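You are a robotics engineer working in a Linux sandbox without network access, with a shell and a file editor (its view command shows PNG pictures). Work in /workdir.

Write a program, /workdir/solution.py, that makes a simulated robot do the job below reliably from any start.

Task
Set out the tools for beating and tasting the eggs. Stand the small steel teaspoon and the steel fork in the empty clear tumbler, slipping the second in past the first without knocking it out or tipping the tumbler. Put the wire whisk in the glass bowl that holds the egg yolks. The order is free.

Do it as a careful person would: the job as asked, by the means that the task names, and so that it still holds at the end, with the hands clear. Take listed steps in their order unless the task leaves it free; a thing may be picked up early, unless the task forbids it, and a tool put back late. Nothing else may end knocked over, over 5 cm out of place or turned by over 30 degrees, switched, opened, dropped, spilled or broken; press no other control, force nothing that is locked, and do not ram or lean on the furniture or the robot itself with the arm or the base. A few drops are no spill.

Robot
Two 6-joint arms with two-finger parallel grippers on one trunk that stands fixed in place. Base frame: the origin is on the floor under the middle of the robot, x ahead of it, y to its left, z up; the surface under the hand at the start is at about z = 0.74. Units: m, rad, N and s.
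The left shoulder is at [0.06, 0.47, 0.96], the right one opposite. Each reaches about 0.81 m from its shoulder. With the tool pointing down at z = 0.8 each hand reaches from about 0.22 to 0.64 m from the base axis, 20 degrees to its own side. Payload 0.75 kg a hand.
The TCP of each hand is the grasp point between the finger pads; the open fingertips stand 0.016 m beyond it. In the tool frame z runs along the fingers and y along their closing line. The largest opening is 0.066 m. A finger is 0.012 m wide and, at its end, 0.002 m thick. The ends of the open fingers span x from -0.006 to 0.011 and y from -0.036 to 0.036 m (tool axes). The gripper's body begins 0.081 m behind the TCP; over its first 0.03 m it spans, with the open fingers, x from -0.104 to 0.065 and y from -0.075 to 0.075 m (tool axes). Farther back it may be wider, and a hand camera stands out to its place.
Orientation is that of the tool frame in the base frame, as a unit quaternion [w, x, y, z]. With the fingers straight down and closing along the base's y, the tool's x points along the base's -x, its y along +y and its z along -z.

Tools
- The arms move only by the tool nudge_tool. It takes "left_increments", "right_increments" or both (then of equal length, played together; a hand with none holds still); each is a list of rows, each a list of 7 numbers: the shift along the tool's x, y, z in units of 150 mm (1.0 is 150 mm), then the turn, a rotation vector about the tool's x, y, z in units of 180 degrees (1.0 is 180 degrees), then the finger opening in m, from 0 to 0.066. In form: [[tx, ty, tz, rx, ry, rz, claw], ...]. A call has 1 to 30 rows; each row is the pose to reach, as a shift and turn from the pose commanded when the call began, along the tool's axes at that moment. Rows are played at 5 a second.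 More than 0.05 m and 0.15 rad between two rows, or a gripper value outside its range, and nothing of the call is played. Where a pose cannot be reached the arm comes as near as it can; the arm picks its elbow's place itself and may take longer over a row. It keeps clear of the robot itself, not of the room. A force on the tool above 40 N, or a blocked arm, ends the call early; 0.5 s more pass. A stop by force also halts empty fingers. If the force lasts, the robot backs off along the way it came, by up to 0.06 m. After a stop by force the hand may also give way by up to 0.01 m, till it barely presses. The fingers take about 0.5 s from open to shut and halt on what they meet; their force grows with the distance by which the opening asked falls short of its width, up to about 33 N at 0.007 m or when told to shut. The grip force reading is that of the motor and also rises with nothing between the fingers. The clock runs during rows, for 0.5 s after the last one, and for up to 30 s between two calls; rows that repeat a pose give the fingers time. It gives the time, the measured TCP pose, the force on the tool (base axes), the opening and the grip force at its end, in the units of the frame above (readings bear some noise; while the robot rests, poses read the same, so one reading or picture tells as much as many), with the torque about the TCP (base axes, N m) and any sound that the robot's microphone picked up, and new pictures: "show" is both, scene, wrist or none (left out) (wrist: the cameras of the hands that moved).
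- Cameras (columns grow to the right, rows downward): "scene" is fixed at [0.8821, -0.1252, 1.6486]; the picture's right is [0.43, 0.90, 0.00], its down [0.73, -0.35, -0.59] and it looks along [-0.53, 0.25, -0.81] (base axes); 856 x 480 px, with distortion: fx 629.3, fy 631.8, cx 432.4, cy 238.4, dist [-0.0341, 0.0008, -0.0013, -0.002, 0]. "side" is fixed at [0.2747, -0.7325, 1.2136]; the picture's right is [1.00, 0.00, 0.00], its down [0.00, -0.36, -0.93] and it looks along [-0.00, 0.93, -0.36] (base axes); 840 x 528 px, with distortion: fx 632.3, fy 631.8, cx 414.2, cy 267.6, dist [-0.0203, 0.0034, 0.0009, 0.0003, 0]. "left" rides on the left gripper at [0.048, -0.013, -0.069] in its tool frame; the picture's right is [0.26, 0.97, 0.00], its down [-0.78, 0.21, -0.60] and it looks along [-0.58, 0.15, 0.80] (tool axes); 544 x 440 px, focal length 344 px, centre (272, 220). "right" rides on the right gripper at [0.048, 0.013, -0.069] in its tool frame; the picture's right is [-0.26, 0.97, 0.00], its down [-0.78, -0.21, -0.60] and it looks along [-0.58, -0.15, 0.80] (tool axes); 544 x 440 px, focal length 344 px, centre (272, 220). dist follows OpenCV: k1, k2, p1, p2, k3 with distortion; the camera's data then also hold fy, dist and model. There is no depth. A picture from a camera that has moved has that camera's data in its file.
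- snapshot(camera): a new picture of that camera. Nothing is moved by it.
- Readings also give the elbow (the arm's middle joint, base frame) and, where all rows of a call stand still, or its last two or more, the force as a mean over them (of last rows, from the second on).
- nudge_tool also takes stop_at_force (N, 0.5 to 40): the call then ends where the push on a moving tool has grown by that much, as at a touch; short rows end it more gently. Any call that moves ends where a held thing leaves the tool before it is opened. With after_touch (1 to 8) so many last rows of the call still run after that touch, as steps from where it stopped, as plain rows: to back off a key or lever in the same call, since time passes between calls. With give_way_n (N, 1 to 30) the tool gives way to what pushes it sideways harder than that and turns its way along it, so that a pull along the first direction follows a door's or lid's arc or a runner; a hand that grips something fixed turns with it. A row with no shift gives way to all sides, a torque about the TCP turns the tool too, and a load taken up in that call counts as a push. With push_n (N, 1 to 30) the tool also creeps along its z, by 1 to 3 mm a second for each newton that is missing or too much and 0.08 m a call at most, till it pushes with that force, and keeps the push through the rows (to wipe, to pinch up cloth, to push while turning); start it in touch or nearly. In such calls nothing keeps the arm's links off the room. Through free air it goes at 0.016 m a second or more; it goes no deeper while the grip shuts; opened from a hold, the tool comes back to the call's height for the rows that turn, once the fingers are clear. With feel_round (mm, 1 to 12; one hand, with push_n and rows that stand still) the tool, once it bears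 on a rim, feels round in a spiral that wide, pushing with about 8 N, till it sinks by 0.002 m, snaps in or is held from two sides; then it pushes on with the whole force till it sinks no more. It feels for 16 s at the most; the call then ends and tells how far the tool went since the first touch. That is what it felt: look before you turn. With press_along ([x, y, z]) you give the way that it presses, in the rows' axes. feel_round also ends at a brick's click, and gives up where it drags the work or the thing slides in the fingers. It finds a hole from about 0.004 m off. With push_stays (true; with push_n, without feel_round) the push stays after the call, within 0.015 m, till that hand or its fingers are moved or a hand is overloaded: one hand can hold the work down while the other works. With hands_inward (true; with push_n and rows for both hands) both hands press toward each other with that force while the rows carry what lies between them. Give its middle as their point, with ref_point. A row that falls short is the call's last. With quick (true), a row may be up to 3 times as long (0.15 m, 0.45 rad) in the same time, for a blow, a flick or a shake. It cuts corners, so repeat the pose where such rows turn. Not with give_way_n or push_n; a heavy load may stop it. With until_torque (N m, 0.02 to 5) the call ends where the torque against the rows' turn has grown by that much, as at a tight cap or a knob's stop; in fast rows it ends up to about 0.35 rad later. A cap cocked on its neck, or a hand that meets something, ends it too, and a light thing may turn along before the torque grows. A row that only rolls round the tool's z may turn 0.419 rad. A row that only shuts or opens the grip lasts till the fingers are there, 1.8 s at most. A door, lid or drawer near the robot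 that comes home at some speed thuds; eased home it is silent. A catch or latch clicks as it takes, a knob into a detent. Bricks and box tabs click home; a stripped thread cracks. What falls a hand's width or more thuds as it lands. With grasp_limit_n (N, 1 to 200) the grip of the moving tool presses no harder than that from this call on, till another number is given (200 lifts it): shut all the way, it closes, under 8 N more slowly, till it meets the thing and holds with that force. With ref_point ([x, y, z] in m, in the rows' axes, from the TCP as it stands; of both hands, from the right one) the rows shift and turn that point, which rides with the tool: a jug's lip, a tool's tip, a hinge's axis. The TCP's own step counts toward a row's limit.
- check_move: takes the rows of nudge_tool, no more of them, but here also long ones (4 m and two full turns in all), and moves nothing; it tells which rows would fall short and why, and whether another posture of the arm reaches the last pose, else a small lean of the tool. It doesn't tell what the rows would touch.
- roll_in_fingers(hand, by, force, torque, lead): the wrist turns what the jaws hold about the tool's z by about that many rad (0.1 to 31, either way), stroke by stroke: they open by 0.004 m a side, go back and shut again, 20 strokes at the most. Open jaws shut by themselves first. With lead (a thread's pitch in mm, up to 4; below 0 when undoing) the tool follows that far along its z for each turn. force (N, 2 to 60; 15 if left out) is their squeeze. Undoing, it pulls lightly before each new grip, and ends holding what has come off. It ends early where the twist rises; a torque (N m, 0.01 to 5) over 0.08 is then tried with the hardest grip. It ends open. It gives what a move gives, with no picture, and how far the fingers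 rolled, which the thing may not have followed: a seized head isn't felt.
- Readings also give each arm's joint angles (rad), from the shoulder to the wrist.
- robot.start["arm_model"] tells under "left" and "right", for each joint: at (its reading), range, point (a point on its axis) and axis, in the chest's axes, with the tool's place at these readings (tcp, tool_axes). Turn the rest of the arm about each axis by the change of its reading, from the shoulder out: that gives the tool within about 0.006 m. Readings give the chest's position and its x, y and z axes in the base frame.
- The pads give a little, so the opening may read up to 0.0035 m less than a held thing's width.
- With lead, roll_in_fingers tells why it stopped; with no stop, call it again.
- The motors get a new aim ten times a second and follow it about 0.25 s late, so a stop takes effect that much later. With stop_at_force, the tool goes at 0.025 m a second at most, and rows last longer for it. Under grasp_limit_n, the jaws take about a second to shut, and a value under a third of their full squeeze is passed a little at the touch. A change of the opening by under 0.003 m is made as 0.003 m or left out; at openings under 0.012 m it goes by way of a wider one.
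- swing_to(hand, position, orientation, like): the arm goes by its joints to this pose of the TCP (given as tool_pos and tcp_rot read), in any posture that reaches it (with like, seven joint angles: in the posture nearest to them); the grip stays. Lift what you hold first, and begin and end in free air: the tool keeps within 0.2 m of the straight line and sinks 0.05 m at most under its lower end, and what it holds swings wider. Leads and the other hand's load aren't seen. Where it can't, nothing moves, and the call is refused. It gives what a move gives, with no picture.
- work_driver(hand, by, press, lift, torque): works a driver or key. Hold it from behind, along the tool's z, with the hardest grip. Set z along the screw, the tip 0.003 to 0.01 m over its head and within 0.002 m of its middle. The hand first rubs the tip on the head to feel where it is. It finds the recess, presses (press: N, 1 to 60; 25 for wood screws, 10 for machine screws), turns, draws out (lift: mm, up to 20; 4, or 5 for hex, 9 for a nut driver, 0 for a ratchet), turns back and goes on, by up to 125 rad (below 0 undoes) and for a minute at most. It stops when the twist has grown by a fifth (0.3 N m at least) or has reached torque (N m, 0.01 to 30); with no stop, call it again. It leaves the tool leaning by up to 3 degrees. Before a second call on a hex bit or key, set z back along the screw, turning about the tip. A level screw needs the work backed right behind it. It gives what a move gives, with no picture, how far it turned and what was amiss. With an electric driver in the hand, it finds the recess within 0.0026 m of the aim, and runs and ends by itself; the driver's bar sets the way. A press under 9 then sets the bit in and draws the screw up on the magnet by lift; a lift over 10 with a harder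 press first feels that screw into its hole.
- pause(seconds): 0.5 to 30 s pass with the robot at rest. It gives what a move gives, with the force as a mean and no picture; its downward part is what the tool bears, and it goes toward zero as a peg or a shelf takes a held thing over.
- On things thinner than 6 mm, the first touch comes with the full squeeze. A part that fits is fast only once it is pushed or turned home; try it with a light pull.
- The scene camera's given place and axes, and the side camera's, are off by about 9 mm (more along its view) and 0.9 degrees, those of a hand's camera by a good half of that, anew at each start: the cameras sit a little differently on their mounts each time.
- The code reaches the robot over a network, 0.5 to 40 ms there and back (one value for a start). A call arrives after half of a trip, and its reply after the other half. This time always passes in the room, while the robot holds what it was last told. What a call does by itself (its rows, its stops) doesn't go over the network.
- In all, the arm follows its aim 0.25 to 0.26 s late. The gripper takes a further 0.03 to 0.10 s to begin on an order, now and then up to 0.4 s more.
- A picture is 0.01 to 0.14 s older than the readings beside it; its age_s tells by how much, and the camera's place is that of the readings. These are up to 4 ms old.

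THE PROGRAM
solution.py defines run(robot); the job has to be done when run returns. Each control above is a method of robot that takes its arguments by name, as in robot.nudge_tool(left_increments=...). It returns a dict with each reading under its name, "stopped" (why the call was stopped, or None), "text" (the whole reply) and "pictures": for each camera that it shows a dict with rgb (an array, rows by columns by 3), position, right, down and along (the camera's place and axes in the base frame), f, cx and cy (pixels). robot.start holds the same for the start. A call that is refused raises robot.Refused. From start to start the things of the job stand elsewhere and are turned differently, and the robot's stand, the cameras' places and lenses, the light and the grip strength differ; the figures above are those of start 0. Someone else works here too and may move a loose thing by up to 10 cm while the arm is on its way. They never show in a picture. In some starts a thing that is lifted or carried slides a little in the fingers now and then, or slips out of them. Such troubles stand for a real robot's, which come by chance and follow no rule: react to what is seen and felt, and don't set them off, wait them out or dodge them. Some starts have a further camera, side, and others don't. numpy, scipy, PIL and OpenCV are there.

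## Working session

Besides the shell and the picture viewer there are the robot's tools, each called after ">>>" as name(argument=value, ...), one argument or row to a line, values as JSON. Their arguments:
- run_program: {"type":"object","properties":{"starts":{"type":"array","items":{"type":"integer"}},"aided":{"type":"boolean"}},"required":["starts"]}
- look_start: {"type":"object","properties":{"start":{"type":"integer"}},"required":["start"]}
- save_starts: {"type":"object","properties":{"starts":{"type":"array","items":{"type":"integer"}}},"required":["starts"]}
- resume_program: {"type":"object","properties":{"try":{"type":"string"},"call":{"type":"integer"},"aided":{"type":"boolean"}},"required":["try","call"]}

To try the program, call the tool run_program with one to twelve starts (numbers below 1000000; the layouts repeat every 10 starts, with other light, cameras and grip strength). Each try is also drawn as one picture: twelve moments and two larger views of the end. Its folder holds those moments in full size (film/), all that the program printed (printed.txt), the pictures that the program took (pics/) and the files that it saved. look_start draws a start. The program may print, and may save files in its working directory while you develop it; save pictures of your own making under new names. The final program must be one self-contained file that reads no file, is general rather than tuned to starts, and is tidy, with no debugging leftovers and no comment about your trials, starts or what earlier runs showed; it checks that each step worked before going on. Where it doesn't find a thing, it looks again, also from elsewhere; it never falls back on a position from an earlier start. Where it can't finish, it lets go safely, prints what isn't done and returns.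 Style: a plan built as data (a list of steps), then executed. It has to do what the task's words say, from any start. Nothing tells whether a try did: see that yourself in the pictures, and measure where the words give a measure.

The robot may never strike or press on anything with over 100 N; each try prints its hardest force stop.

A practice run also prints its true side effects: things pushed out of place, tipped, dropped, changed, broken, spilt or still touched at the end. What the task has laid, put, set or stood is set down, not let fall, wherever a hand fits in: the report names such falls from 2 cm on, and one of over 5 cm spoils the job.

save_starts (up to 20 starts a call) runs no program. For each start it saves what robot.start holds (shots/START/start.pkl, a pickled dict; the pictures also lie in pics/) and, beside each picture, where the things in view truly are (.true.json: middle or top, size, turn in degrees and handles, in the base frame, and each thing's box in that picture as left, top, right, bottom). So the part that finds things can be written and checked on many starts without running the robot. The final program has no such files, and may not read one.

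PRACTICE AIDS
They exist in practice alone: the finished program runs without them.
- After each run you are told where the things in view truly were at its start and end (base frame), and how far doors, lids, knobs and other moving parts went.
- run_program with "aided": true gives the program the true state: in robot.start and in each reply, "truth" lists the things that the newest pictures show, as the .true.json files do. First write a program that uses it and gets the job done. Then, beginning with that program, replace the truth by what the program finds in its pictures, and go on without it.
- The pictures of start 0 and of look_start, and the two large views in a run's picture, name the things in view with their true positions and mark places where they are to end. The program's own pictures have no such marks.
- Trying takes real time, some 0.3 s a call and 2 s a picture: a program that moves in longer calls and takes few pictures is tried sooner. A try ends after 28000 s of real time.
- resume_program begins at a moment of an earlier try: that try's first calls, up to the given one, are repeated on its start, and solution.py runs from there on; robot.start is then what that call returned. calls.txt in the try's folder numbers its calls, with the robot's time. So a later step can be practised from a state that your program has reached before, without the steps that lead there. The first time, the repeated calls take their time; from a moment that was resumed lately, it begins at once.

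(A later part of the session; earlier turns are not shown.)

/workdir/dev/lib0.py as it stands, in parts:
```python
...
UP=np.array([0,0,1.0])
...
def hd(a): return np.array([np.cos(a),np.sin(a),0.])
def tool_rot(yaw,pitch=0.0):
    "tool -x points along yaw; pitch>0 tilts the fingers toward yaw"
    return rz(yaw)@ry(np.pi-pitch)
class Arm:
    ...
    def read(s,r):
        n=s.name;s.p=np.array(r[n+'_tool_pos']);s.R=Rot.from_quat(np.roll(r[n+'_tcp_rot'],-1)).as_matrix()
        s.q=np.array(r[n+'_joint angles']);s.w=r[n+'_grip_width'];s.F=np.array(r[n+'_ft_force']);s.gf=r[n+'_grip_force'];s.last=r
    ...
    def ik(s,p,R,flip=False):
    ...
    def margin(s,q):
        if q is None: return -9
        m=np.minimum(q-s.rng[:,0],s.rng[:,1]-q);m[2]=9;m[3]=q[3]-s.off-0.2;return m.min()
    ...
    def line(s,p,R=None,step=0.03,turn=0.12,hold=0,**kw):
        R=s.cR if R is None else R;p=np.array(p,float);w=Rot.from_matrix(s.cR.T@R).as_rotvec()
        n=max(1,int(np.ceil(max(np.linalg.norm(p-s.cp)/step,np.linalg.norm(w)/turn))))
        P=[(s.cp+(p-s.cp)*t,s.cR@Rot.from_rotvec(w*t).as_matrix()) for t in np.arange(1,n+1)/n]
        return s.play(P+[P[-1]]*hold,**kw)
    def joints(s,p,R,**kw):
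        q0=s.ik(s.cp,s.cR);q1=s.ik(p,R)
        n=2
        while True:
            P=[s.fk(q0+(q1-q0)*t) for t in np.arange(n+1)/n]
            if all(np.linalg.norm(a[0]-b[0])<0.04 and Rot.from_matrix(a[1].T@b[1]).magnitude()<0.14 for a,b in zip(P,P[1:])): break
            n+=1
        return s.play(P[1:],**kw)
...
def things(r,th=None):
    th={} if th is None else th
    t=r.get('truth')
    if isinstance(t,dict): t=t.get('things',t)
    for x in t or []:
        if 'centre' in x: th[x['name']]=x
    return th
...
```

View /workdir/pics/v.png

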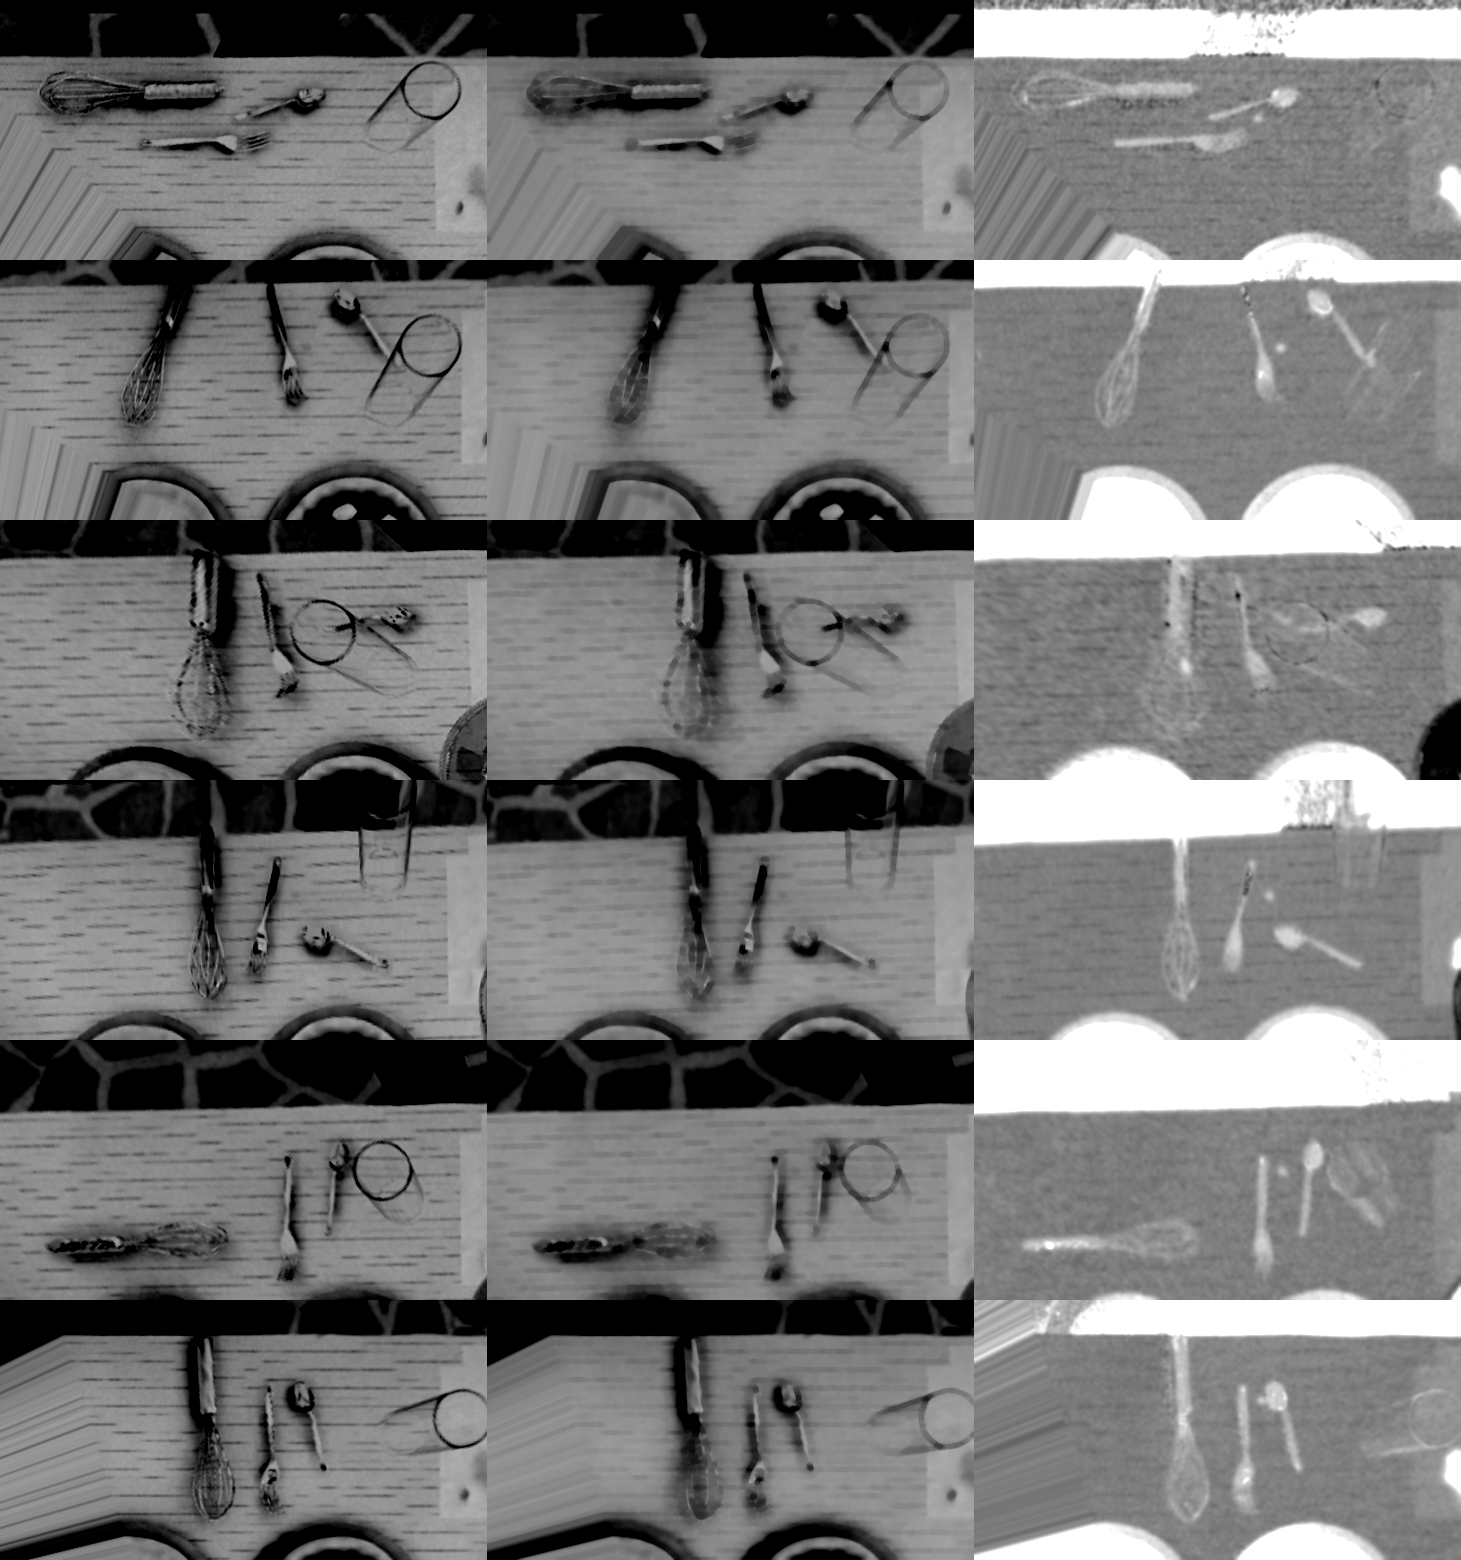

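```bash
cd /workdir; cat > dev/e6.py <<'E'
def run(robot):
    log=[];A=Arm(robot,'right',log);L=Arm(robot,'left',log)
    th=things(robot.start);out=[]
    L.line([0.3,0.42,1.05],tag='_away')
    cam=np.array([0.048,0.013,-0.069])
    for n,d in(('teaspoon',0.16),('fork',0.2),('whisk',0.26)):
        t=th[n];c=np.array(t['centre']);yaw=np.radians(t['yaw'])
        for ang in(0,68):
            for az in(yaw+np.pi/2,yaw-np.pi/2):
                a=np.radians(ang);R=tool_rot(az,a-np.radians(16));pos=c-(hd(az)*np.sin(a)-UP*np.cos(a))*d;p=pos-R@cam
                if A.margin(A.ik(p,R))<0.03 or np.cos(az-1)<0: continue
                A.line([A.cp[0],A.cp[1],0.98],tag='_up')
                A.joints(np.array([p[0],p[1],0.98]),R,tag='_x')
                r=A.line(p,tag=n+str(ang),show='wrist')
                out.append(dict(tag=n+str(ang),hand=A.name,pic=r['pictures'][A.name],p=A.p,R=A.R,q=A.q,truth=r['truth'],w=A.w))
    pickle.dump(dict(shots=out,th=th),open('data.pkl','wb'))
E
cat dev/lib0.py dev/e6.py > solution.py
```

```text
(no output)
```

>>> run_program(
  starts=[8],
  aided=true,
)

```text
start 8: the program crashed; ended at 11 s after 5 calls; force stops 0; side effects: none; picture: runs/009_start8/film.png
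truly, at the start (base frame, m): teaspoon middle [0.396, -0.049, 0.747], turned 169.0 degrees; tumbler top [0.417, 0.053, 0.752], turned 165.0 degrees; fork middle [0.44, -0.12, 0.751], turned 0.0 degrees; whisk middle [0.477, -0.342, 0.767], turned 89.0 degrees; glass bowl middle [0.633, 0.271, 0.783], turned 0.0 degrees; tumbler middle [0.417, 0.053, 0.786], turned 165.0 degrees; burnt crumb middle [0.306, 0.27, 0.743], turned 95.0 degrees; clean paper towel middle [0.428, 0.255, 0.74], its own corners [[0.314, 0.14, 0.74], [0.542, 0.14, 0.74], [0.542, 0.37, 0.74], [0.314, 0.37, 0.74]], 100% lying open; stained paper towel middle [0.408, 0.288, 0.741], its own corners [[0.283, 0.173, 0.74], [0.533, 0.175, 0.741], [0.532, 0.403, 0.74], [0.28, 0.401, 0.74]], 100% lying open
truly, at the end (base frame, m): teaspoon middle [0.396, -0.049, 0.747], turned 169.0 degrees; tumbler top [0.417, 0.053, 0.752], turned 165.0 degrees; fork middle [0.44, -0.12, 0.751], turned 0.0 degrees; whisk middle [0.477, -0.342, 0.767], turned 89.0 degrees; glass bowl middle [0.633, 0.271, 0.783], turned 0.0 degrees; tumbler middle [0.417, 0.053, 0.786], turned 165.0 degrees; bacon rasher middle [0.38, 0.507, 0.764]; bacon rasher middle [0.368, 0.55, 0.765]; piece of mozzarella middle [0.623, -0.041, 0.754], turned 114.0 degrees; cast-iron skillet middle [0.41, 0.62, 0.783], turned 73.0 degrees; bacon rasher middle [0.45, 0.525, 0.765]; bacon rasher middle [0.397, 0.586, 0.765]; burnt crumb middle [0.306, 0.27, 0.743], turned 95.0 degrees; round wooden board middle [0.395, 0.558, 0.748], turned 20.0 degrees; basil leaf middle [0.654, -0.059, 0.752], turned 140.0 degrees; cling film middle [0.587, 0.461, 0.817], turned -7.0 degrees
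[4] t=9.6 right teaspoon68: p=[ 0.3998 -0.1136  0.8077] p-cmd=[3.3317 1.1218 5.4191] rot=[ 0.5 -0.5 -0.1] F=[-0.2  0.   4.8] w=0.066 gf=0.0 q=[ 0.58  0.56  0.    2.03  1.83  0.62 -2.45] stop=None
Traceback (most recent call last):
  File "solution.py", line 97, in run
    A.joints(np.array([p[0],p[1],0.98]),R,tag='_x')
    ~~~~~~~~^^^^^^^^^^^^^^^^^^^^^^^^^^^^^^^^^^^^^^^
  File "solution.py", line 68, in joints
    P=[s.fk(q0+(q1-q0)*t) for t in np.arange(n+1)/n]
                ~~^~~
TypeError: unsupported operand type(s) for -: 'NoneType' and 'float'
```

```bash
cd /workdir; ls dev runs; python3 - <<'E'
s=open('dev/lib0.py').read()
s=s.replace("q0=s.ik(s.cp,s.cR);q1=s.ik(p,R)","q0=s.ik(s.cp,s.cR);q0=s.q if q0 is None else q0;q1=s.ik(p,R)")
open('dev/lib0.py','w').write(s)
s=open('dev/e6.py').read()
s=s.replace("if A.margin(A.ik(p,R))<0.03 or np.cos(az-1)<0: continue","if min(A.margin(A.ik(p,R)),A.margin(A.ik(np.array([p[0],p[1],0.95]),R)))<0.03 or np.cos(az-1)<0: print('skip',n,ang);continue")
s=s.replace("A.line([A.cp[0],A.cp[1],0.98],tag='_up')","A.line([A.cp[0],A.cp[1],max(A.cp[2],0.95)],tag='_up')").replace("p[1],0.98]),R,tag","p[1],0.95]),R,tag").replace("tag=n+str(ang),show","tag='_'+n+str(ang),show")
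open('dev/e6.py','w').write(s)
E
cat dev/lib0.py dev/e6.py > solution.py; cat dev/e6.py
```

```text
dev:
a1.py
a2.py
a3.py
a4.py
ba.py
common.py
e1.py
e2.py
e2lib.py
e3.py
e4.py
e5.py
e6.py
lib0.py
mont.py
vis0.py

runs:
002_start0
003_start0
004_start0
004_start1
004_start6
004_start8
005_start3
006_start3
007_start3
008_start8
009_start8
def run(robot):
    log=[];A=Arm(robot,'right',log);L=Arm(robot,'left',log)
    th=things(robot.start);out=[]
    L.line([0.3,0.42,1.05],tag='_away')
    cam=np.array([0.048,0.013,-0.069])
    for n,d in(('teaspoon',0.16),('fork',0.2),('whisk',0.26)):
        t=th[n];c=np.array(t['centre']);yaw=np.radians(t['yaw'])
        for ang in(0,68):
            for az in(yaw+np.pi/2,yaw-np.pi/2):
                a=np.radians(ang);R=tool_rot(az,a-np.radians(16));pos=c-(hd(az)*np.sin(a)-UP*np.cos(a))*d;p=pos-R@cam
                if min(A.margin(A.ik(p,R)),A.margin(A.ik(np.array([p[0],p[1],0.95]),R)))<0.03 or np.cos(az-1)<0: print('skip',n,ang);continue
                A.line([A.cp[0],A.cp[1],max(A.cp[2],0.95)],tag='_up')
                A.joints(np.array([p[0],p[1],0.95]),R,tag='_x')
                r=A.line(p,tag='_'+n+str(ang),show='wrist')
                out.append(dict(tag=n+str(ang),hand=A.name,pic=r['pictures'][A.name],p=A.p,R=A.R,q=A.q,truth=r['truth'],w=A.w))
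    pickle.dump(dict(shots=out,th=th),open('data.pkl','wb'))
```

>>> run_program(
  starts=[8],
  aided=true,
)

```text
start 8: the program ran to its end; ended at 26 s after 13 calls; force stops 0; side effects: none; picture: runs/010_start8/film.png
truly, at the start (base frame, m): teaspoon middle [0.396, -0.049, 0.747], turned 169.0 degrees; tumbler top [0.417, 0.053, 0.752], turned 165.0 degrees; fork middle [0.44, -0.12, 0.751], turned 0.0 degrees; whisk middle [0.477, -0.342, 0.767], turned 89.0 degrees; glass bowl middle [0.633, 0.271, 0.783], turned 0.0 degrees; tumbler middle [0.417, 0.053, 0.786], turned 165.0 degrees; burnt crumb middle [0.306, 0.27, 0.743], turned 95.0 degrees; clean paper towel middle [0.428, 0.255, 0.74], its own corners [[0.314, 0.14, 0.74], [0.542, 0.14, 0.74], [0.542, 0.37, 0.74], [0.314, 0.37, 0.74]], 100% lying open; stained paper towel middle [0.408, 0.288, 0.741], its own corners [[0.283, 0.173, 0.74], [0.533, 0.175, 0.741], [0.532, 0.403, 0.74], [0.28, 0.401, 0.74]], 100% lying open
truly, at the end (base frame, m): teaspoon middle [0.396, -0.049, 0.747], turned 169.0 degrees; tumbler top [0.417, 0.053, 0.752], turned 165.0 degrees; fork middle [0.44, -0.12, 0.751], turned 0.0 degrees; whisk middle [0.477, -0.342, 0.767], turned 89.0 degrees; glass bowl middle [0.633, 0.271, 0.783], turned 0.0 degrees; bacon rasher middle [0.38, 0.507, 0.764]; bacon rasher middle [0.368, 0.55, 0.765]; cast-iron skillet middle [0.41, 0.62, 0.783], turned 73.0 degrees; bacon rasher middle [0.45, 0.525, 0.765]; bacon rasher middle [0.397, 0.586, 0.765]; burnt crumb middle [0.306, 0.27, 0.743], turned 95.0 degrees; round wooden board middle [0.395, 0.558, 0.748], turned 20.0 degrees; cling film middle [0.587, 0.461, 0.817], turned -7.0 degrees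; stained paper towel middle [0.408, 0.288, 0.741], its own corners [[0.283, 0.173, 0.74], [0.533, 0.175, 0.741], [0.532, 0.403, 0.74], [0.28, 0.401, 0.74]], 100% lying open; bacon rasher middle [0.411, 0.625, 0.764]; clean paper towel middle [0.428, 0.255, 0.74], its own corners [[0.314, 0.14, 0.74], [0.542, 0.14, 0.74], [0.542, 0.37, 0.74], [0.314, 0.37, 0.74]], 100% lying open
skip teaspoon 0
skip teaspoon 0
skip teaspoon 68
skip fork 0
skip fork 0
skip fork 68
skip whisk 0
skip whisk 68
```

```bash
cd /workdir && ls -la . dev runs pics | head -120 && cat dev/lib0.py
```

```text
.:
total 40
drwxr-xr-x  7 agent agent 4096 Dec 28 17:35 .
drwxr-xr-x 22 root  root  4096 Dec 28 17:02 ..
drwxr-xr-x  2 agent agent 4096 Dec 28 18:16 dev
drwxr-xr-x  2 agent agent 4096 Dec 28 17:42 pics
drwxr-xr-x 14 agent agent 4096 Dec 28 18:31 runs
drwxr-xr-x 22 agent agent 4096 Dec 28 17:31 shots
-rw-r--r--  1 agent agent  703 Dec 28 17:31 show_truth.py
-rw-r--r--  1 agent agent 5568 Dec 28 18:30 solution.py
drwxr-xr-x  3 agent agent 4096 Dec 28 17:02 start0

dev:
total 80
drwxr-xr-x 2 agent agent 4096 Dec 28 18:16 .
drwxr-xr-x 7 agent agent 4096 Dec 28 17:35 ..
-rw-r--r-- 1 agent agent  912 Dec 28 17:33 a1.py
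-rw-r--r-- 1 agent agent  575 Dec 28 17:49 a2.py
-rw-r--r-- 1 agent agent  701 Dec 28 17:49 a3.py
-rw-r--r-- 1 agent agent  717 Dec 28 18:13 a4.py
-rw-r--r-- 1 agent agent 5088 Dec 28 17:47 ba.py
-rw-r--r-- 1 agent agent  963 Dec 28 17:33 common.py
-rw-r--r-- 1 agent agent  951 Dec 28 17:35 e1.py
-rw-r--r-- 1 agent agent  572 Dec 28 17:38 e2.py
-rw-r--r-- 1 agent agent 2681 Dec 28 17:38 e2lib.py
-rw-r--r-- 1 agent agent 1401 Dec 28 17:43 e3.py
-rw-r--r-- 1 agent agent 2479 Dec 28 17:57 e4.py
-rw-r--r-- 1 agent agent  268 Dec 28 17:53 e5.py
-rw-r--r-- 1 agent agent 1034 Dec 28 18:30 e6.py
-rw-r--r-- 1 agent agent 4534 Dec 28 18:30 lib0.py
-rw-r--r-- 1 agent agent  784 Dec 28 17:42 mont.py
-rw-r--r-- 1 agent agent 2990 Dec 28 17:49 vis0.py

pics:
total 10716
drwxr-xr-x 2 agent agent    4096 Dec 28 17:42 .
drwxr-xr-x 7 agent agent    4096 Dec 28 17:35 ..
-rw-r--r-- 1 agent agent 1836271 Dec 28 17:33 a1.png
-rw-r--r-- 1 agent agent 3339822 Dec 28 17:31 m0.png
-rw-r--r-- 1 agent agent 3646640 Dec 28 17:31 m1.png
-rw-r--r-- 1 agent agent 2133178 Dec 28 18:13 v.png

runs:
total 56
drwxr-xr-x 14 agent agent 4096 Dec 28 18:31 .
drwxr-xr-x  7 agent agent 4096 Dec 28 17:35 ..
drwxr-xr-x  4 agent agent 4096 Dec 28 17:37 002_start0
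drwxr-xr-x  4 agent agent 4096 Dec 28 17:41 003_start0
drwxr-xr-x  4 agent agent 4096 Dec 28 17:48 004_start0
drwxr-xr-x  4 agent agent 4096 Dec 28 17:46 004_start1
drwxr-xr-x  4 agent agent 4096 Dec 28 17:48 004_start6
drwxr-xr-x  4 agent agent 4096 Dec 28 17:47 004_start8
drwxr-xr-x  4 agent agent 4096 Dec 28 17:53 005_start3
drwxr-xr-x  4 agent agent 4096 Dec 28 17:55 006_start3
drwxr-xr-x  4 agent agent 4096 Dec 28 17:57 007_start3
drwxr-xr-x  4 agent agent 4096 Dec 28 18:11 008_start8
drwxr-xr-x  4 agent agent 4096 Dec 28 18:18 009_start8
drwxr-xr-x  4 agent agent 4096 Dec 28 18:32 010_start8
import numpy as np, cv2, pickle
from scipy.spatial.transform import Rotation as Rot
np.set_printoptions(precision=4, suppress=True, linewidth=160)
UP=np.array([0,0,1.0])
def rz(a): return Rot.from_rotvec([0,0,a]).as_matrix()
def ry(a): return Rot.from_rotvec([0,a,0]).as_matrix()
def rx(a): return Rot.from_rotvec([a,0,0]).as_matrix()
def unit(v): return np.asarray(v,float)/np.linalg.norm(v)
def hd(a): return np.array([np.cos(a),np.sin(a),0.])
def tool_rot(yaw,pitch=0.0):
    "tool -x points along yaw; pitch>0 tilts the fingers toward yaw"
    return rz(yaw)@ry(np.pi-pitch)
class Arm:
    def __init__(s,robot,name,log):
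        s.robot,s.name,s.log=robot,name,log
        m=robot.start['arm_model'][name]
        P=np.array(m['point']);s.sh=P[1]+robot.start['chest position']
        s.sg=m['axis'][0][2]
        s.l1=np.linalg.norm(P[3]-P[1]);s.l2=np.linalg.norm(P[5]-P[3]);s.l3=np.linalg.norm(m['tcp']-P[5])
        e=P[3]-P[1];s.off=np.arctan2(e@hd(s.sg*m['at'][0]),e[2])-m['at'][1]
        s.rng=np.array(m['range']);s.read(robot.start);s.cp,s.cR=s.p.copy(),s.R.copy();s.grip=0.066
    def read(s,r):
        n=s.name;s.p=np.array(r[n+'_tool_pos']);s.R=Rot.from_quat(np.roll(r[n+'_tcp_rot'],-1)).as_matrix()
        s.q=np.array(r[n+'_joint angles']);s.w=r[n+'_grip_width'];s.F=np.array(r[n+'_ft_force']);s.gf=r[n+'_grip_force'];s.last=r
    def fk(s,q):
        B=rz(s.sg*q[0]);R=B@ry(q[1]+q[3]);W=s.sh+B@ry(q[1]+s.off)@UP*s.l1+R@UP*s.l2
        R=R@rz(s.sg*q[4])@ry(q[5])@rz(s.sg*q[6]);return W+R[:,2]*s.l3,R
    def ik(s,p,R,flip=False):
        W=p-R[:,2]*s.l3-s.sh;d=np.linalg.norm(W)
        c=(d*d-s.l1**2-s.l2**2)/(2*s.l1*s.l2)
        if abs(c)>1: return None
        b=np.arccos(c);h=np.arctan2(W[1],W[0])
        a=np.arctan2(np.hypot(W[0],W[1]),W[2])-np.arctan2(s.l2*np.sin(b),s.l1+s.l2*np.cos(b))
        M=(rz(h)@ry(a+b)).T@R;k=-1 if flip else 1
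        q=np.array([s.sg*h,a-s.off,0,b+s.off,s.sg*np.arctan2(k*M[1,2],k*M[0,2]),k*np.arccos(np.clip(M[2,2],-1,1)),s.sg*np.arctan2(k*M[2,1],-k*M[2,0])])
        return q
    def margin(s,q):
        if q is None: return -9
        m=np.minimum(q-s.rng[:,0],s.rng[:,1]-q);m[2]=9;m[3]=q[3]-s.off-0.2;return m.min()
    def say(s,tag):
        e=Rot.from_matrix(s.R@s.cR.T).as_rotvec()
        print(f"[{len(s.log)}] t={s.last['time']:.1f} {s.name} {tag}: p={s.p} p-cmd={(s.p-s.cp)*1000} rot={np.degrees(e).round(1)} F={s.F} w={s.w} gf={s.gf} q={s.q.round(2)} stop={s.last['stopped']}")
    def play(s,poses,grip=None,tag='',**kw):
        if grip is not None: s.grip=grip
        show=kw.pop('show',None)
        while poses:
            n=min(30,len(poses))
            for i in range(n):
                if Rot.from_matrix(s.cR.T@poses[i][1]).magnitude()>2.9: n=i;break
            part,poses=poses[:n],poses[n:]
            rows=[[*(s.cR.T@(p-s.cp)/0.15),*(Rot.from_matrix(s.cR.T@R).as_rotvec()/np.pi),s.grip] for p,R in part]
            k=dict(kw)
            if show and not poses: k['show']=show
            r=s.robot.nudge_tool(**{s.name+'_increments':[[float(v) for v in x] for x in rows]},**k)
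            s.cp,s.cR=part[-1];s.read(r);s.log.append((tag,s.name,r));s.say(tag) if not tag.startswith('_') else 0
            if r['stopped']:
                print(r['stopped']);s.cp,s.cR=s.p.copy(),s.R.copy();break
        return r
    def line(s,p,R=None,step=0.03,turn=0.12,hold=0,**kw):
        R=s.cR if R is None else R;p=np.array(p,float);w=Rot.from_matrix(s.cR.T@R).as_rotvec()
        n=max(1,int(np.ceil(max(np.linalg.norm(p-s.cp)/step,np.linalg.norm(w)/turn))))
        P=[(s.cp+(p-s.cp)*t,s.cR@Rot.from_rotvec(w*t).as_matrix()) for t in np.arange(1,n+1)/n]
        return s.play(P+[P[-1]]*hold,**kw)
    def joints(s,p,R,**kw):
        q0=s.ik(s.cp,s.cR);q0=s.q if q0 is None else q0;q1=s.ik(p,R)
        n=2
        while True:
            P=[s.fk(q0+(q1-q0)*t) for t in np.arange(n+1)/n]
            if all(np.linalg.norm(a[0]-b[0])<0.04 and Rot.from_matrix(a[1].T@b[1]).magnitude()<0.14 for a,b in zip(P,P[1:])): break
            n+=1
        return s.play(P[1:],**kw)
    def settle(s,p,R,**kw):
        return s.line(s.cp+p-s.p,R@s.R.T@s.cR,**kw)
def things(r,th=None):
    th={} if th is None else th
    t=r.get('truth')
    if isinstance(t,dict): t=t.get('things',t)
    for x in t or []:
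        if 'centre' in x: th[x['name']]=x
    return th
def tell(r,names=('teaspoon','fork','whisk','tumbler')):
    th=things(r)
    for n in names:
        if n in th: print('    ',{k:v for k,v in th[n].items() if k not in('box','size','handles')})
```

```bash
cd /workdir && cat dev/vis0.py dev/common.py dev/mont.py && cat dev/e6.py && ls runs/010_start8 runs/010_start8/pics
```

```text
import numpy as np, cv2
from scipy.optimize import least_squares
from scipy.spatial.transform import Rotation as Rot
UP=np.array([0,0,1.0])
class View:
    def __init__(s,p):
        s.rgb=p['rgb'];s.pos=np.array(p['position'],float)
        s.R=Rot.from_matrix(np.stack([p['right'],p['down'],p['along']],1)).as_matrix()
        s.f=np.array([p['f'],p.get('fy',p['f'])]);s.c=np.array([p['cx'],p['cy']])-0.5;s.dist=np.array(p.get('dist',[0]*5),float)
        s.log=np.log(s.rgb.astype(np.float32)+8);s.grey=s.log.mean(2)
    def project(s,P):
        q=(np.asarray(P,float)-s.pos)@s.R;z=np.maximum(q[...,2],0.01);x=np.clip(q[...,0]/z,-1.6,1.6);y=np.clip(q[...,1]/z,-1.6,1.6)
        k1,k2,p1,p2,k3=s.dist;r2=x*x+y*y;g=1+r2*(k1+r2*(k2+r2*k3))
        return np.stack([x*g+2*p1*x*y+p2*(r2+2*x*x),y*g+p1*(r2+2*y*y)+2*p2*x*y],-1)*s.f+s.c
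    def sample(s,im,uv):
        uv=uv.astype(np.float32).reshape(-1,uv.shape[-2],2)
        return cv2.remap(im,uv[...,0],uv[...,1],cv2.INTER_LINEAR,borderMode=cv2.BORDER_REPLICATE)
def grid(lo,hi,z,res):
    X,Y=np.meshgrid(np.arange(lo[0],hi[0],res),np.arange(lo[1],hi[1],res),indexing='ij')
    return np.stack([X,Y,np.full_like(X,z)],-1)
def shift(im,d):
    return cv2.warpAffine(im,np.array([[1,0,-d[1]],[0,1,-d[0]]],float),im.shape[::-1],flags=cv2.INTER_LINEAR,borderMode=cv2.BORDER_REPLICATE)
RIM=0.0385
def find_rim(v,near,reach,z=0.832):
    px=np.linalg.norm(v.pos-[*near[:2],z])/v.f[0];res=max(0.001,px*0.8)
    G=grid(np.array(near[:2])-reach-0.05,np.array(near[:2])+reach+0.05,z,res)
    I=v.sample(cv2.GaussianBlur(v.grey,(0,0),max(0.5,0.5*res/px)),v.project(G))
    radii=RIM*np.linspace(0.9,1.1,7)/res;acc=np.zeros((len(radii),*I.shape),np.float32);N=20
    for a in np.arange(N)*np.pi/N:
        n=np.array([np.cos(a),np.sin(a)]);d=max(2.5,0.0035/res)
        r=np.clip(np.minimum(shift(I,n*d),shift(I,-n*d))-I,0,0.15)/0.15
        r=np.maximum(r,np.maximum(shift(r,n),shift(r,-n)))
        for k,R in enumerate(radii): acc[k]+=shift(r,n*R)+shift(r,-n*R)
    k,i,j=np.unravel_index(acc.argmax(),acc.shape);score=acc.max()/2/N
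    c=v.pos+(G[i,j]-v.pos)*RIM/(radii[k]*res)
    a=np.linspace(0,2*np.pi,72,endpoint=False);ring=np.stack([np.cos(a),np.sin(a),0*a],1)*RIM
    g=cv2.GaussianBlur(v.grey,(0,0),0.8);x=np.r_[c,0,0]
    P=lambda x:v.project(x[:3]+Rot.from_rotvec([x[3],x[4],0]).apply(ring))
    for w in(max(3,0.004/px),2.5):
        q=P(x);t=np.roll(q,-1,0)-np.roll(q,1,0);n=t[:,::-1]*[1,-1]/np.linalg.norm(t,axis=1)[:,None]
        o=np.arange(-w,w+0.01,0.25);d=max(2.5,0.003/px)
        S=lambda e:v.sample(g,q[:,None]+(o+e)[None,:,None]*n[:,None])
        r=(S(d)+S(-d))/2-S(0);m=np.minimum(S(d),S(-d))-S(0);b=r.argmax(1);ok=m[np.arange(72),b]>0.04
        if ok.sum()<20: return None,0,None
        T=q+o[b][:,None]*n
        so=least_squares(lambda x:np.r_[((P(x)-T)*n).sum(1)[ok],x[3:]*8],x,loss='cauchy',f_scale=0.5,x_scale=[.001]*3+[.02]*2);x=so.x
    return x[:3],score,(np.degrees(x[3:]),(abs(so.fun[:-2])<0.8).sum()/72)
import json,pickle,glob,numpy as np,cv2
def load(s): return pickle.load(open(f'/workdir/shots/{s}/start.pkl','rb'))
def truth(s):
    th={}
    for f in glob.glob(f'/workdir/shots/{s}/pics/*.true.json'):
        for t in json.load(open(f))['things']:
            if 'centre' in t: th[t['name']]=t
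    return th
def project(p,P):
    P=np.asarray(P,float)-p['position']
    x,y,z=P@p['right'],P@p['down'],P@p['along']
    x=x/z;y=y/z
    if 'dist' in p:
        k1,k2,p1,p2,k3=p['dist'];r2=x*x+y*y;g=1+k1*r2+k2*r2**2+k3*r2**3
        x,y=x*g+2*p1*x*y+p2*(r2+2*x*x),y*g+p1*(r2+2*y*y)+2*p2*x*y
    return np.stack([p['cx']+p['f']*x,p['cy']+p.get('fy',p['f'])*y],-1)
def topview(p,z=0.745,x0=0.15,x1=0.6,y0=-0.55,y1=0.25,res=0.001):
    xs=np.arange(x0,x1,res);ys=np.arange(y0,y1,res)
    X,Y=np.meshgrid(xs,ys,indexing='ij')
    uv=project(p,np.stack([X,Y,np.full_like(X,z)],-1)).astype(np.float32)
    return cv2.remap(p['rgb'],uv[...,0],uv[...,1],cv2.INTER_CUBIC)
import sys,cv2,numpy as np
# mont.py out cols scale file[:x0,y0,x1,y1[,zoom]] ...
out,cols,sc=sys.argv[1],int(sys.argv[2]),float(sys.argv[3]);ims=[]
for a in sys.argv[4:]:
    f,*c=a.split(':');im=cv2.imread(f);z=sc
    if c:
        v=[float(x) for x in c[0].split(',')];x0,y0,x1,y1=map(int,v[:4]);im=im[y0:y1,x0:x1]
        if len(v)>4: z=v[4]
    im=cv2.resize(im,None,fx=z,fy=z,interpolation=cv2.INTER_CUBIC if z>1 else cv2.INTER_AREA)
    cv2.putText(im,f.split('/')[-1][:-4],(3,12),0,0.4,(0,255,255),1);ims.append(im)
h=max(i.shape[0] for i in ims);w=max(i.shape[1] for i in ims);rows=-(-len(ims)//cols)
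W=np.zeros((rows*h,cols*w,3),np.uint8)
for k,i in enumerate(ims): W[k//cols*h:k//cols*h+i.shape[0],k%cols*w:k%cols*w+i.shape[1]]=i
cv2.imwrite('/workdir/pics/'+out+'.png',W)
def run(robot):
    log=[];A=Arm(robot,'right',log);L=Arm(robot,'left',log)
    th=things(robot.start);out=[]
    L.line([0.3,0.42,1.05],tag='_away')
    cam=np.array([0.048,0.013,-0.069])
    for n,d in(('teaspoon',0.16),('fork',0.2),('whisk',0.26)):
        t=th[n];c=np.array(t['centre']);yaw=np.radians(t['yaw'])
        for ang in(0,68):
            for az in(yaw+np.pi/2,yaw-np.pi/2):
                a=np.radians(ang);R=tool_rot(az,a-np.radians(16));pos=c-(hd(az)*np.sin(a)-UP*np.cos(a))*d;p=pos-R@cam
                if min(A.margin(A.ik(p,R)),A.margin(A.ik(np.array([p[0],p[1],0.95]),R)))<0.03 or np.cos(az-1)<0: print('skip',n,ang);continue
                A.line([A.cp[0],A.cp[1],max(A.cp[2],0.95)],tag='_up')
                A.joints(np.array([p[0],p[1],0.95]),R,tag='_x')
                r=A.line(p,tag='_'+n+str(ang),show='wrist')
                out.append(dict(tag=n+str(ang),hand=A.name,pic=r['pictures'][A.name],p=A.p,R=A.R,q=A.q,truth=r['truth'],w=A.w))
    pickle.dump(dict(shots=out,th=th),open('data.pkl','wb'))
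runs/010_start8:
calls.txt
data.pkl
film
film.png
pics
printed.txt
solution.py

runs/010_start8/pics:
000_left.json
000_left.png
000_right.json
000_right.png
000_scene.json
000_scene.png
000_side.json
000_side.png
005_right.json
005_right.png
008_right.json
008_right.png
013_right.json
013_right.png
016_right.json
016_right.png
```

```bash
cd /workdir && cat dev/e2lib.py dev/e4.py
```

```text
LEN={'fork':0.195,'teaspoon':0.14,'whisk':0.289}
def touch(A,step=0.003,most=0.04,d=-UP,quiet=True):
    for i in range(int(most/step)):
        p=A.p.copy();A.line(A.cp+d*step,tag='_touch',step=step)
        if (A.p-p)@d<0.3*step and i>0: A.say('touched');return True
    A.say('no touch');return False
def pick(A,t,name,back,al):
    yaw=np.radians(t['yaw']);u=hd(yaw);c=np.array(t['centre'])
    g=c+u*(LEN[name]/2-back);g[2]=0.74
    R=tool_rot(yaw,al);g=g-R[:,2]*0.012
    A.joints(g+UP*0.14,R,tag='_hover',grip=0.066)
    A.line(g+UP*0.07,R,tag='_hover')
    A.settle(g+UP*0.06,R,tag='settle',hold=1,show='wrist')
    A.settle(g+UP*0.018,R,tag='low',grip=0.036 if name!='whisk' else 0.05,show='wrist')
    touch(A)
    r=A.line(A.cp,tag='shut',grip=0.0,hold=3,show='both');t=things(r)[name];tell(r,[name])
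    u=hd(np.radians(t['yaw']));c=np.array(t['centre'])
    held={'c':A.R.T@(c-A.p),'u':A.R.T@u,'up':A.R.T@UP}
    tip=c+u*LEN[name]/2;tip[2]=t['foot_top_z'][1]-0.003 if name!='whisk' else c[2]
    held['tip']=A.R.T@(tip-A.p);held['name']=name
    A.line(A.cp+UP*0.12,tag='_lift',step=0.02)
    return held
def cmp(A,held,r):
    t=things(r).get(held['name'])
    if t:
        u=A.R@held['u']
        print('     centre err',(np.array(t['centre'])-A.p-A.R@held['c'])*1000,'pred yaw/tilt',round(np.degrees(np.arctan2(u[1],u[0]))),round(np.degrees(np.arccos((A.R@held['up'])[2]))),'true',t['yaw'],t['tilt'],t['foot_top_z'],t.get('handles'))
def best_az(A,held,C,al,lean,azs):
    out=[]
    for az in azs:
        R=tool_rot(az+np.pi,al-(np.pi/2-lean))
        m=min(A.margin(A.ik(C+UP*h-R@held['tip'],R)) for h in (0.012,0.13))
        out.append((m,az))
    print([(round(np.degrees(a)),round(m,2)) for m,a in out])
    return max(out)[1]
def stand(A,held,C,al,lean,az,side=0.0,near=0.018):
    R=tool_rot(az+np.pi,al-(np.pi/2-lean));f=hd(az);l=hd(az+np.pi/2)
    at=lambda tip:tip-R@held['tip']
    A.line([A.cp[0],A.cp[1],1.0],tag='_up')
    r=A.joints(at(C+UP*0.17-f*0.06),R,tag='over',show='both');cmp(A,held,r)
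    A.line(at(C+UP*0.12+l*side),R,tag='_over')
    r=A.settle(at(C+UP*0.105+l*side),R,tag='mouth',show='both');cmp(A,held,r)
    r=A.settle(at(C+UP*0.065-f*near*0.5+l*side),R,tag='_in',step=0.01)
    r=A.settle(at(C+UP*0.03-f*near+l*side),R,tag='in',step=0.01,show='both');cmp(A,held,r);tell(r,['tumbler'])
    touch(A,0.003,0.024)
    r=A.line(A.cp,tag='down',show='both');cmp(A,held,r);tell(r,['tumbler'])
    r=A.line(A.cp,tag='open',grip=0.03,hold=3,show='both');tell(r,['fork','teaspoon','tumbler'])
    r=A.line(A.cp-A.cR[:,2]*0.07+UP*0.03,tag='back',show='both');tell(r,['fork','teaspoon','tumbler'])
    A.line([A.cp[0],A.cp[1],1.02],tag='_up')
def pick2(A,t,name,back,al,zt):
    yaw=np.radians(t['yaw']);u=hd(yaw);c=np.array(t['centre'])
    g=c+u*(LEN[name]/2-back);g[2]=zt
    R=tool_rot(yaw,al)
    A.joints(g+UP*0.2,R,tag='_hover',grip=0.066)
    A.line(g+UP*0.12,R,tag='_hover')
    A.settle(g+UP*0.10,R,tag='_settle',hold=1,show='wrist')
    A.settle(g+UP*0.04,R,tag='_low',grip=0.055,show='wrist')
    A.settle(g,R,tag='low',step=0.01)
    r=A.line(A.cp,tag='shut',grip=0.0,hold=3,show='both');t=things(r)[name];tell(r,[name])
    u=hd(np.radians(t['yaw']));c=np.array(t['centre'])
    held={'c':A.R.T@(c-A.p),'u':A.R.T@u,'up':A.R.T@UP,'name':name,'z':A.p[2]}
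    held['tip']=A.R.T@(c+u*0.10+UP*0.003-A.p)
    r=A.line(A.cp+UP*0.10,tag='lift',step=0.02,show='wrist');tell(r,[name])
    return held
def run(robot):
    log=[];A=Arm(robot,'right',log);L=Arm(robot,'left',log)
    th=things(robot.start);A.joints(np.array([0.3,-0.4,1.05]),tool_rot(0),tag='_x')
    L.line([0.3,0.38,1.05],tag='_away')
    held=pick2(A,th['whisk'],'whisk',0.2,0.0,0.764)
    g=np.array([0.29,-0.17,held['z']]);R=tool_rot(np.radians(-80))
    A.joints(g+UP*0.1,R,tag='_move')
    A.line(g+UP*0.03,tag='_low');A.settle(g+UP*0.012,R,tag='_low');A.settle(g+UP*0.002,R,tag='low')
    r=A.line(A.cp,tag='open',grip=0.055,hold=3,show='both');tell(r,['whisk'])
    r=A.line(A.cp+UP*0.15,tag='_up',show='both');tell(r,['whisk']);t=things(r)['whisk']
    A.joints(np.array([0.3,-0.45,1.05]),tool_rot(0),tag='_park')
    al=np.radians(30)
    held=pick2(L,t,'whisk',0.24,al,0.764)
    B=np.array(th['glass bowl']['centre']);B[2]=0.74
    az=np.radians(-15);R=tool_rot(az,al-np.radians(33));f=hd(az);at=lambda tip:tip-R@held['tip']
    L.line([L.cp[0],L.cp[1]+0.06,1.02],tag='_up')
    print('RESUME HERE');pickle.dump(held,open('held.pkl','wb'))
    r=L.joints(at(B+UP*0.2-f*0.05),R,tag='over',show='both');cmp(L,held,r)
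    L.line(at(B+UP*0.13+f*0.02),R,tag='_over')
    r=L.settle(at(B+UP*0.11+f*0.02),R,tag='mouth',show='both');cmp(L,held,r)
    r=L.settle(at(B+UP*0.07+f*0.02),R,tag='in',step=0.01,show='both');cmp(L,held,r)
    for i in range(10):
        r=L.line(L.cp-UP*0.004,tag='_down',step=0.004,show='scene');cmp(L,held,r)
    r=L.line(L.cp,tag='open',grip=0.05,hold=3,show='both');tell(r,['whisk','egg yolk'])
    r=L.line(L.cp+UP*0.1,tag='back',show='both');tell(r,['whisk','egg yolk'])
    robot.pause(seconds=3)
    r=L.line(L.cp+UP*0.05-f*0.1,tag='back',show='both');tell(r,['whisk','egg yolk'])
    robot.snapshot(camera='side')
```

```bash
cd /workdir && python3 dev/mont.py v 2 1.6 runs/010_start8/pics/005_right.png runs/010_start8/pics/008_right.png runs/010_start8/pics/013_right.png runs/010_start8/pics/016_right.png
```

```text
(no output)
```

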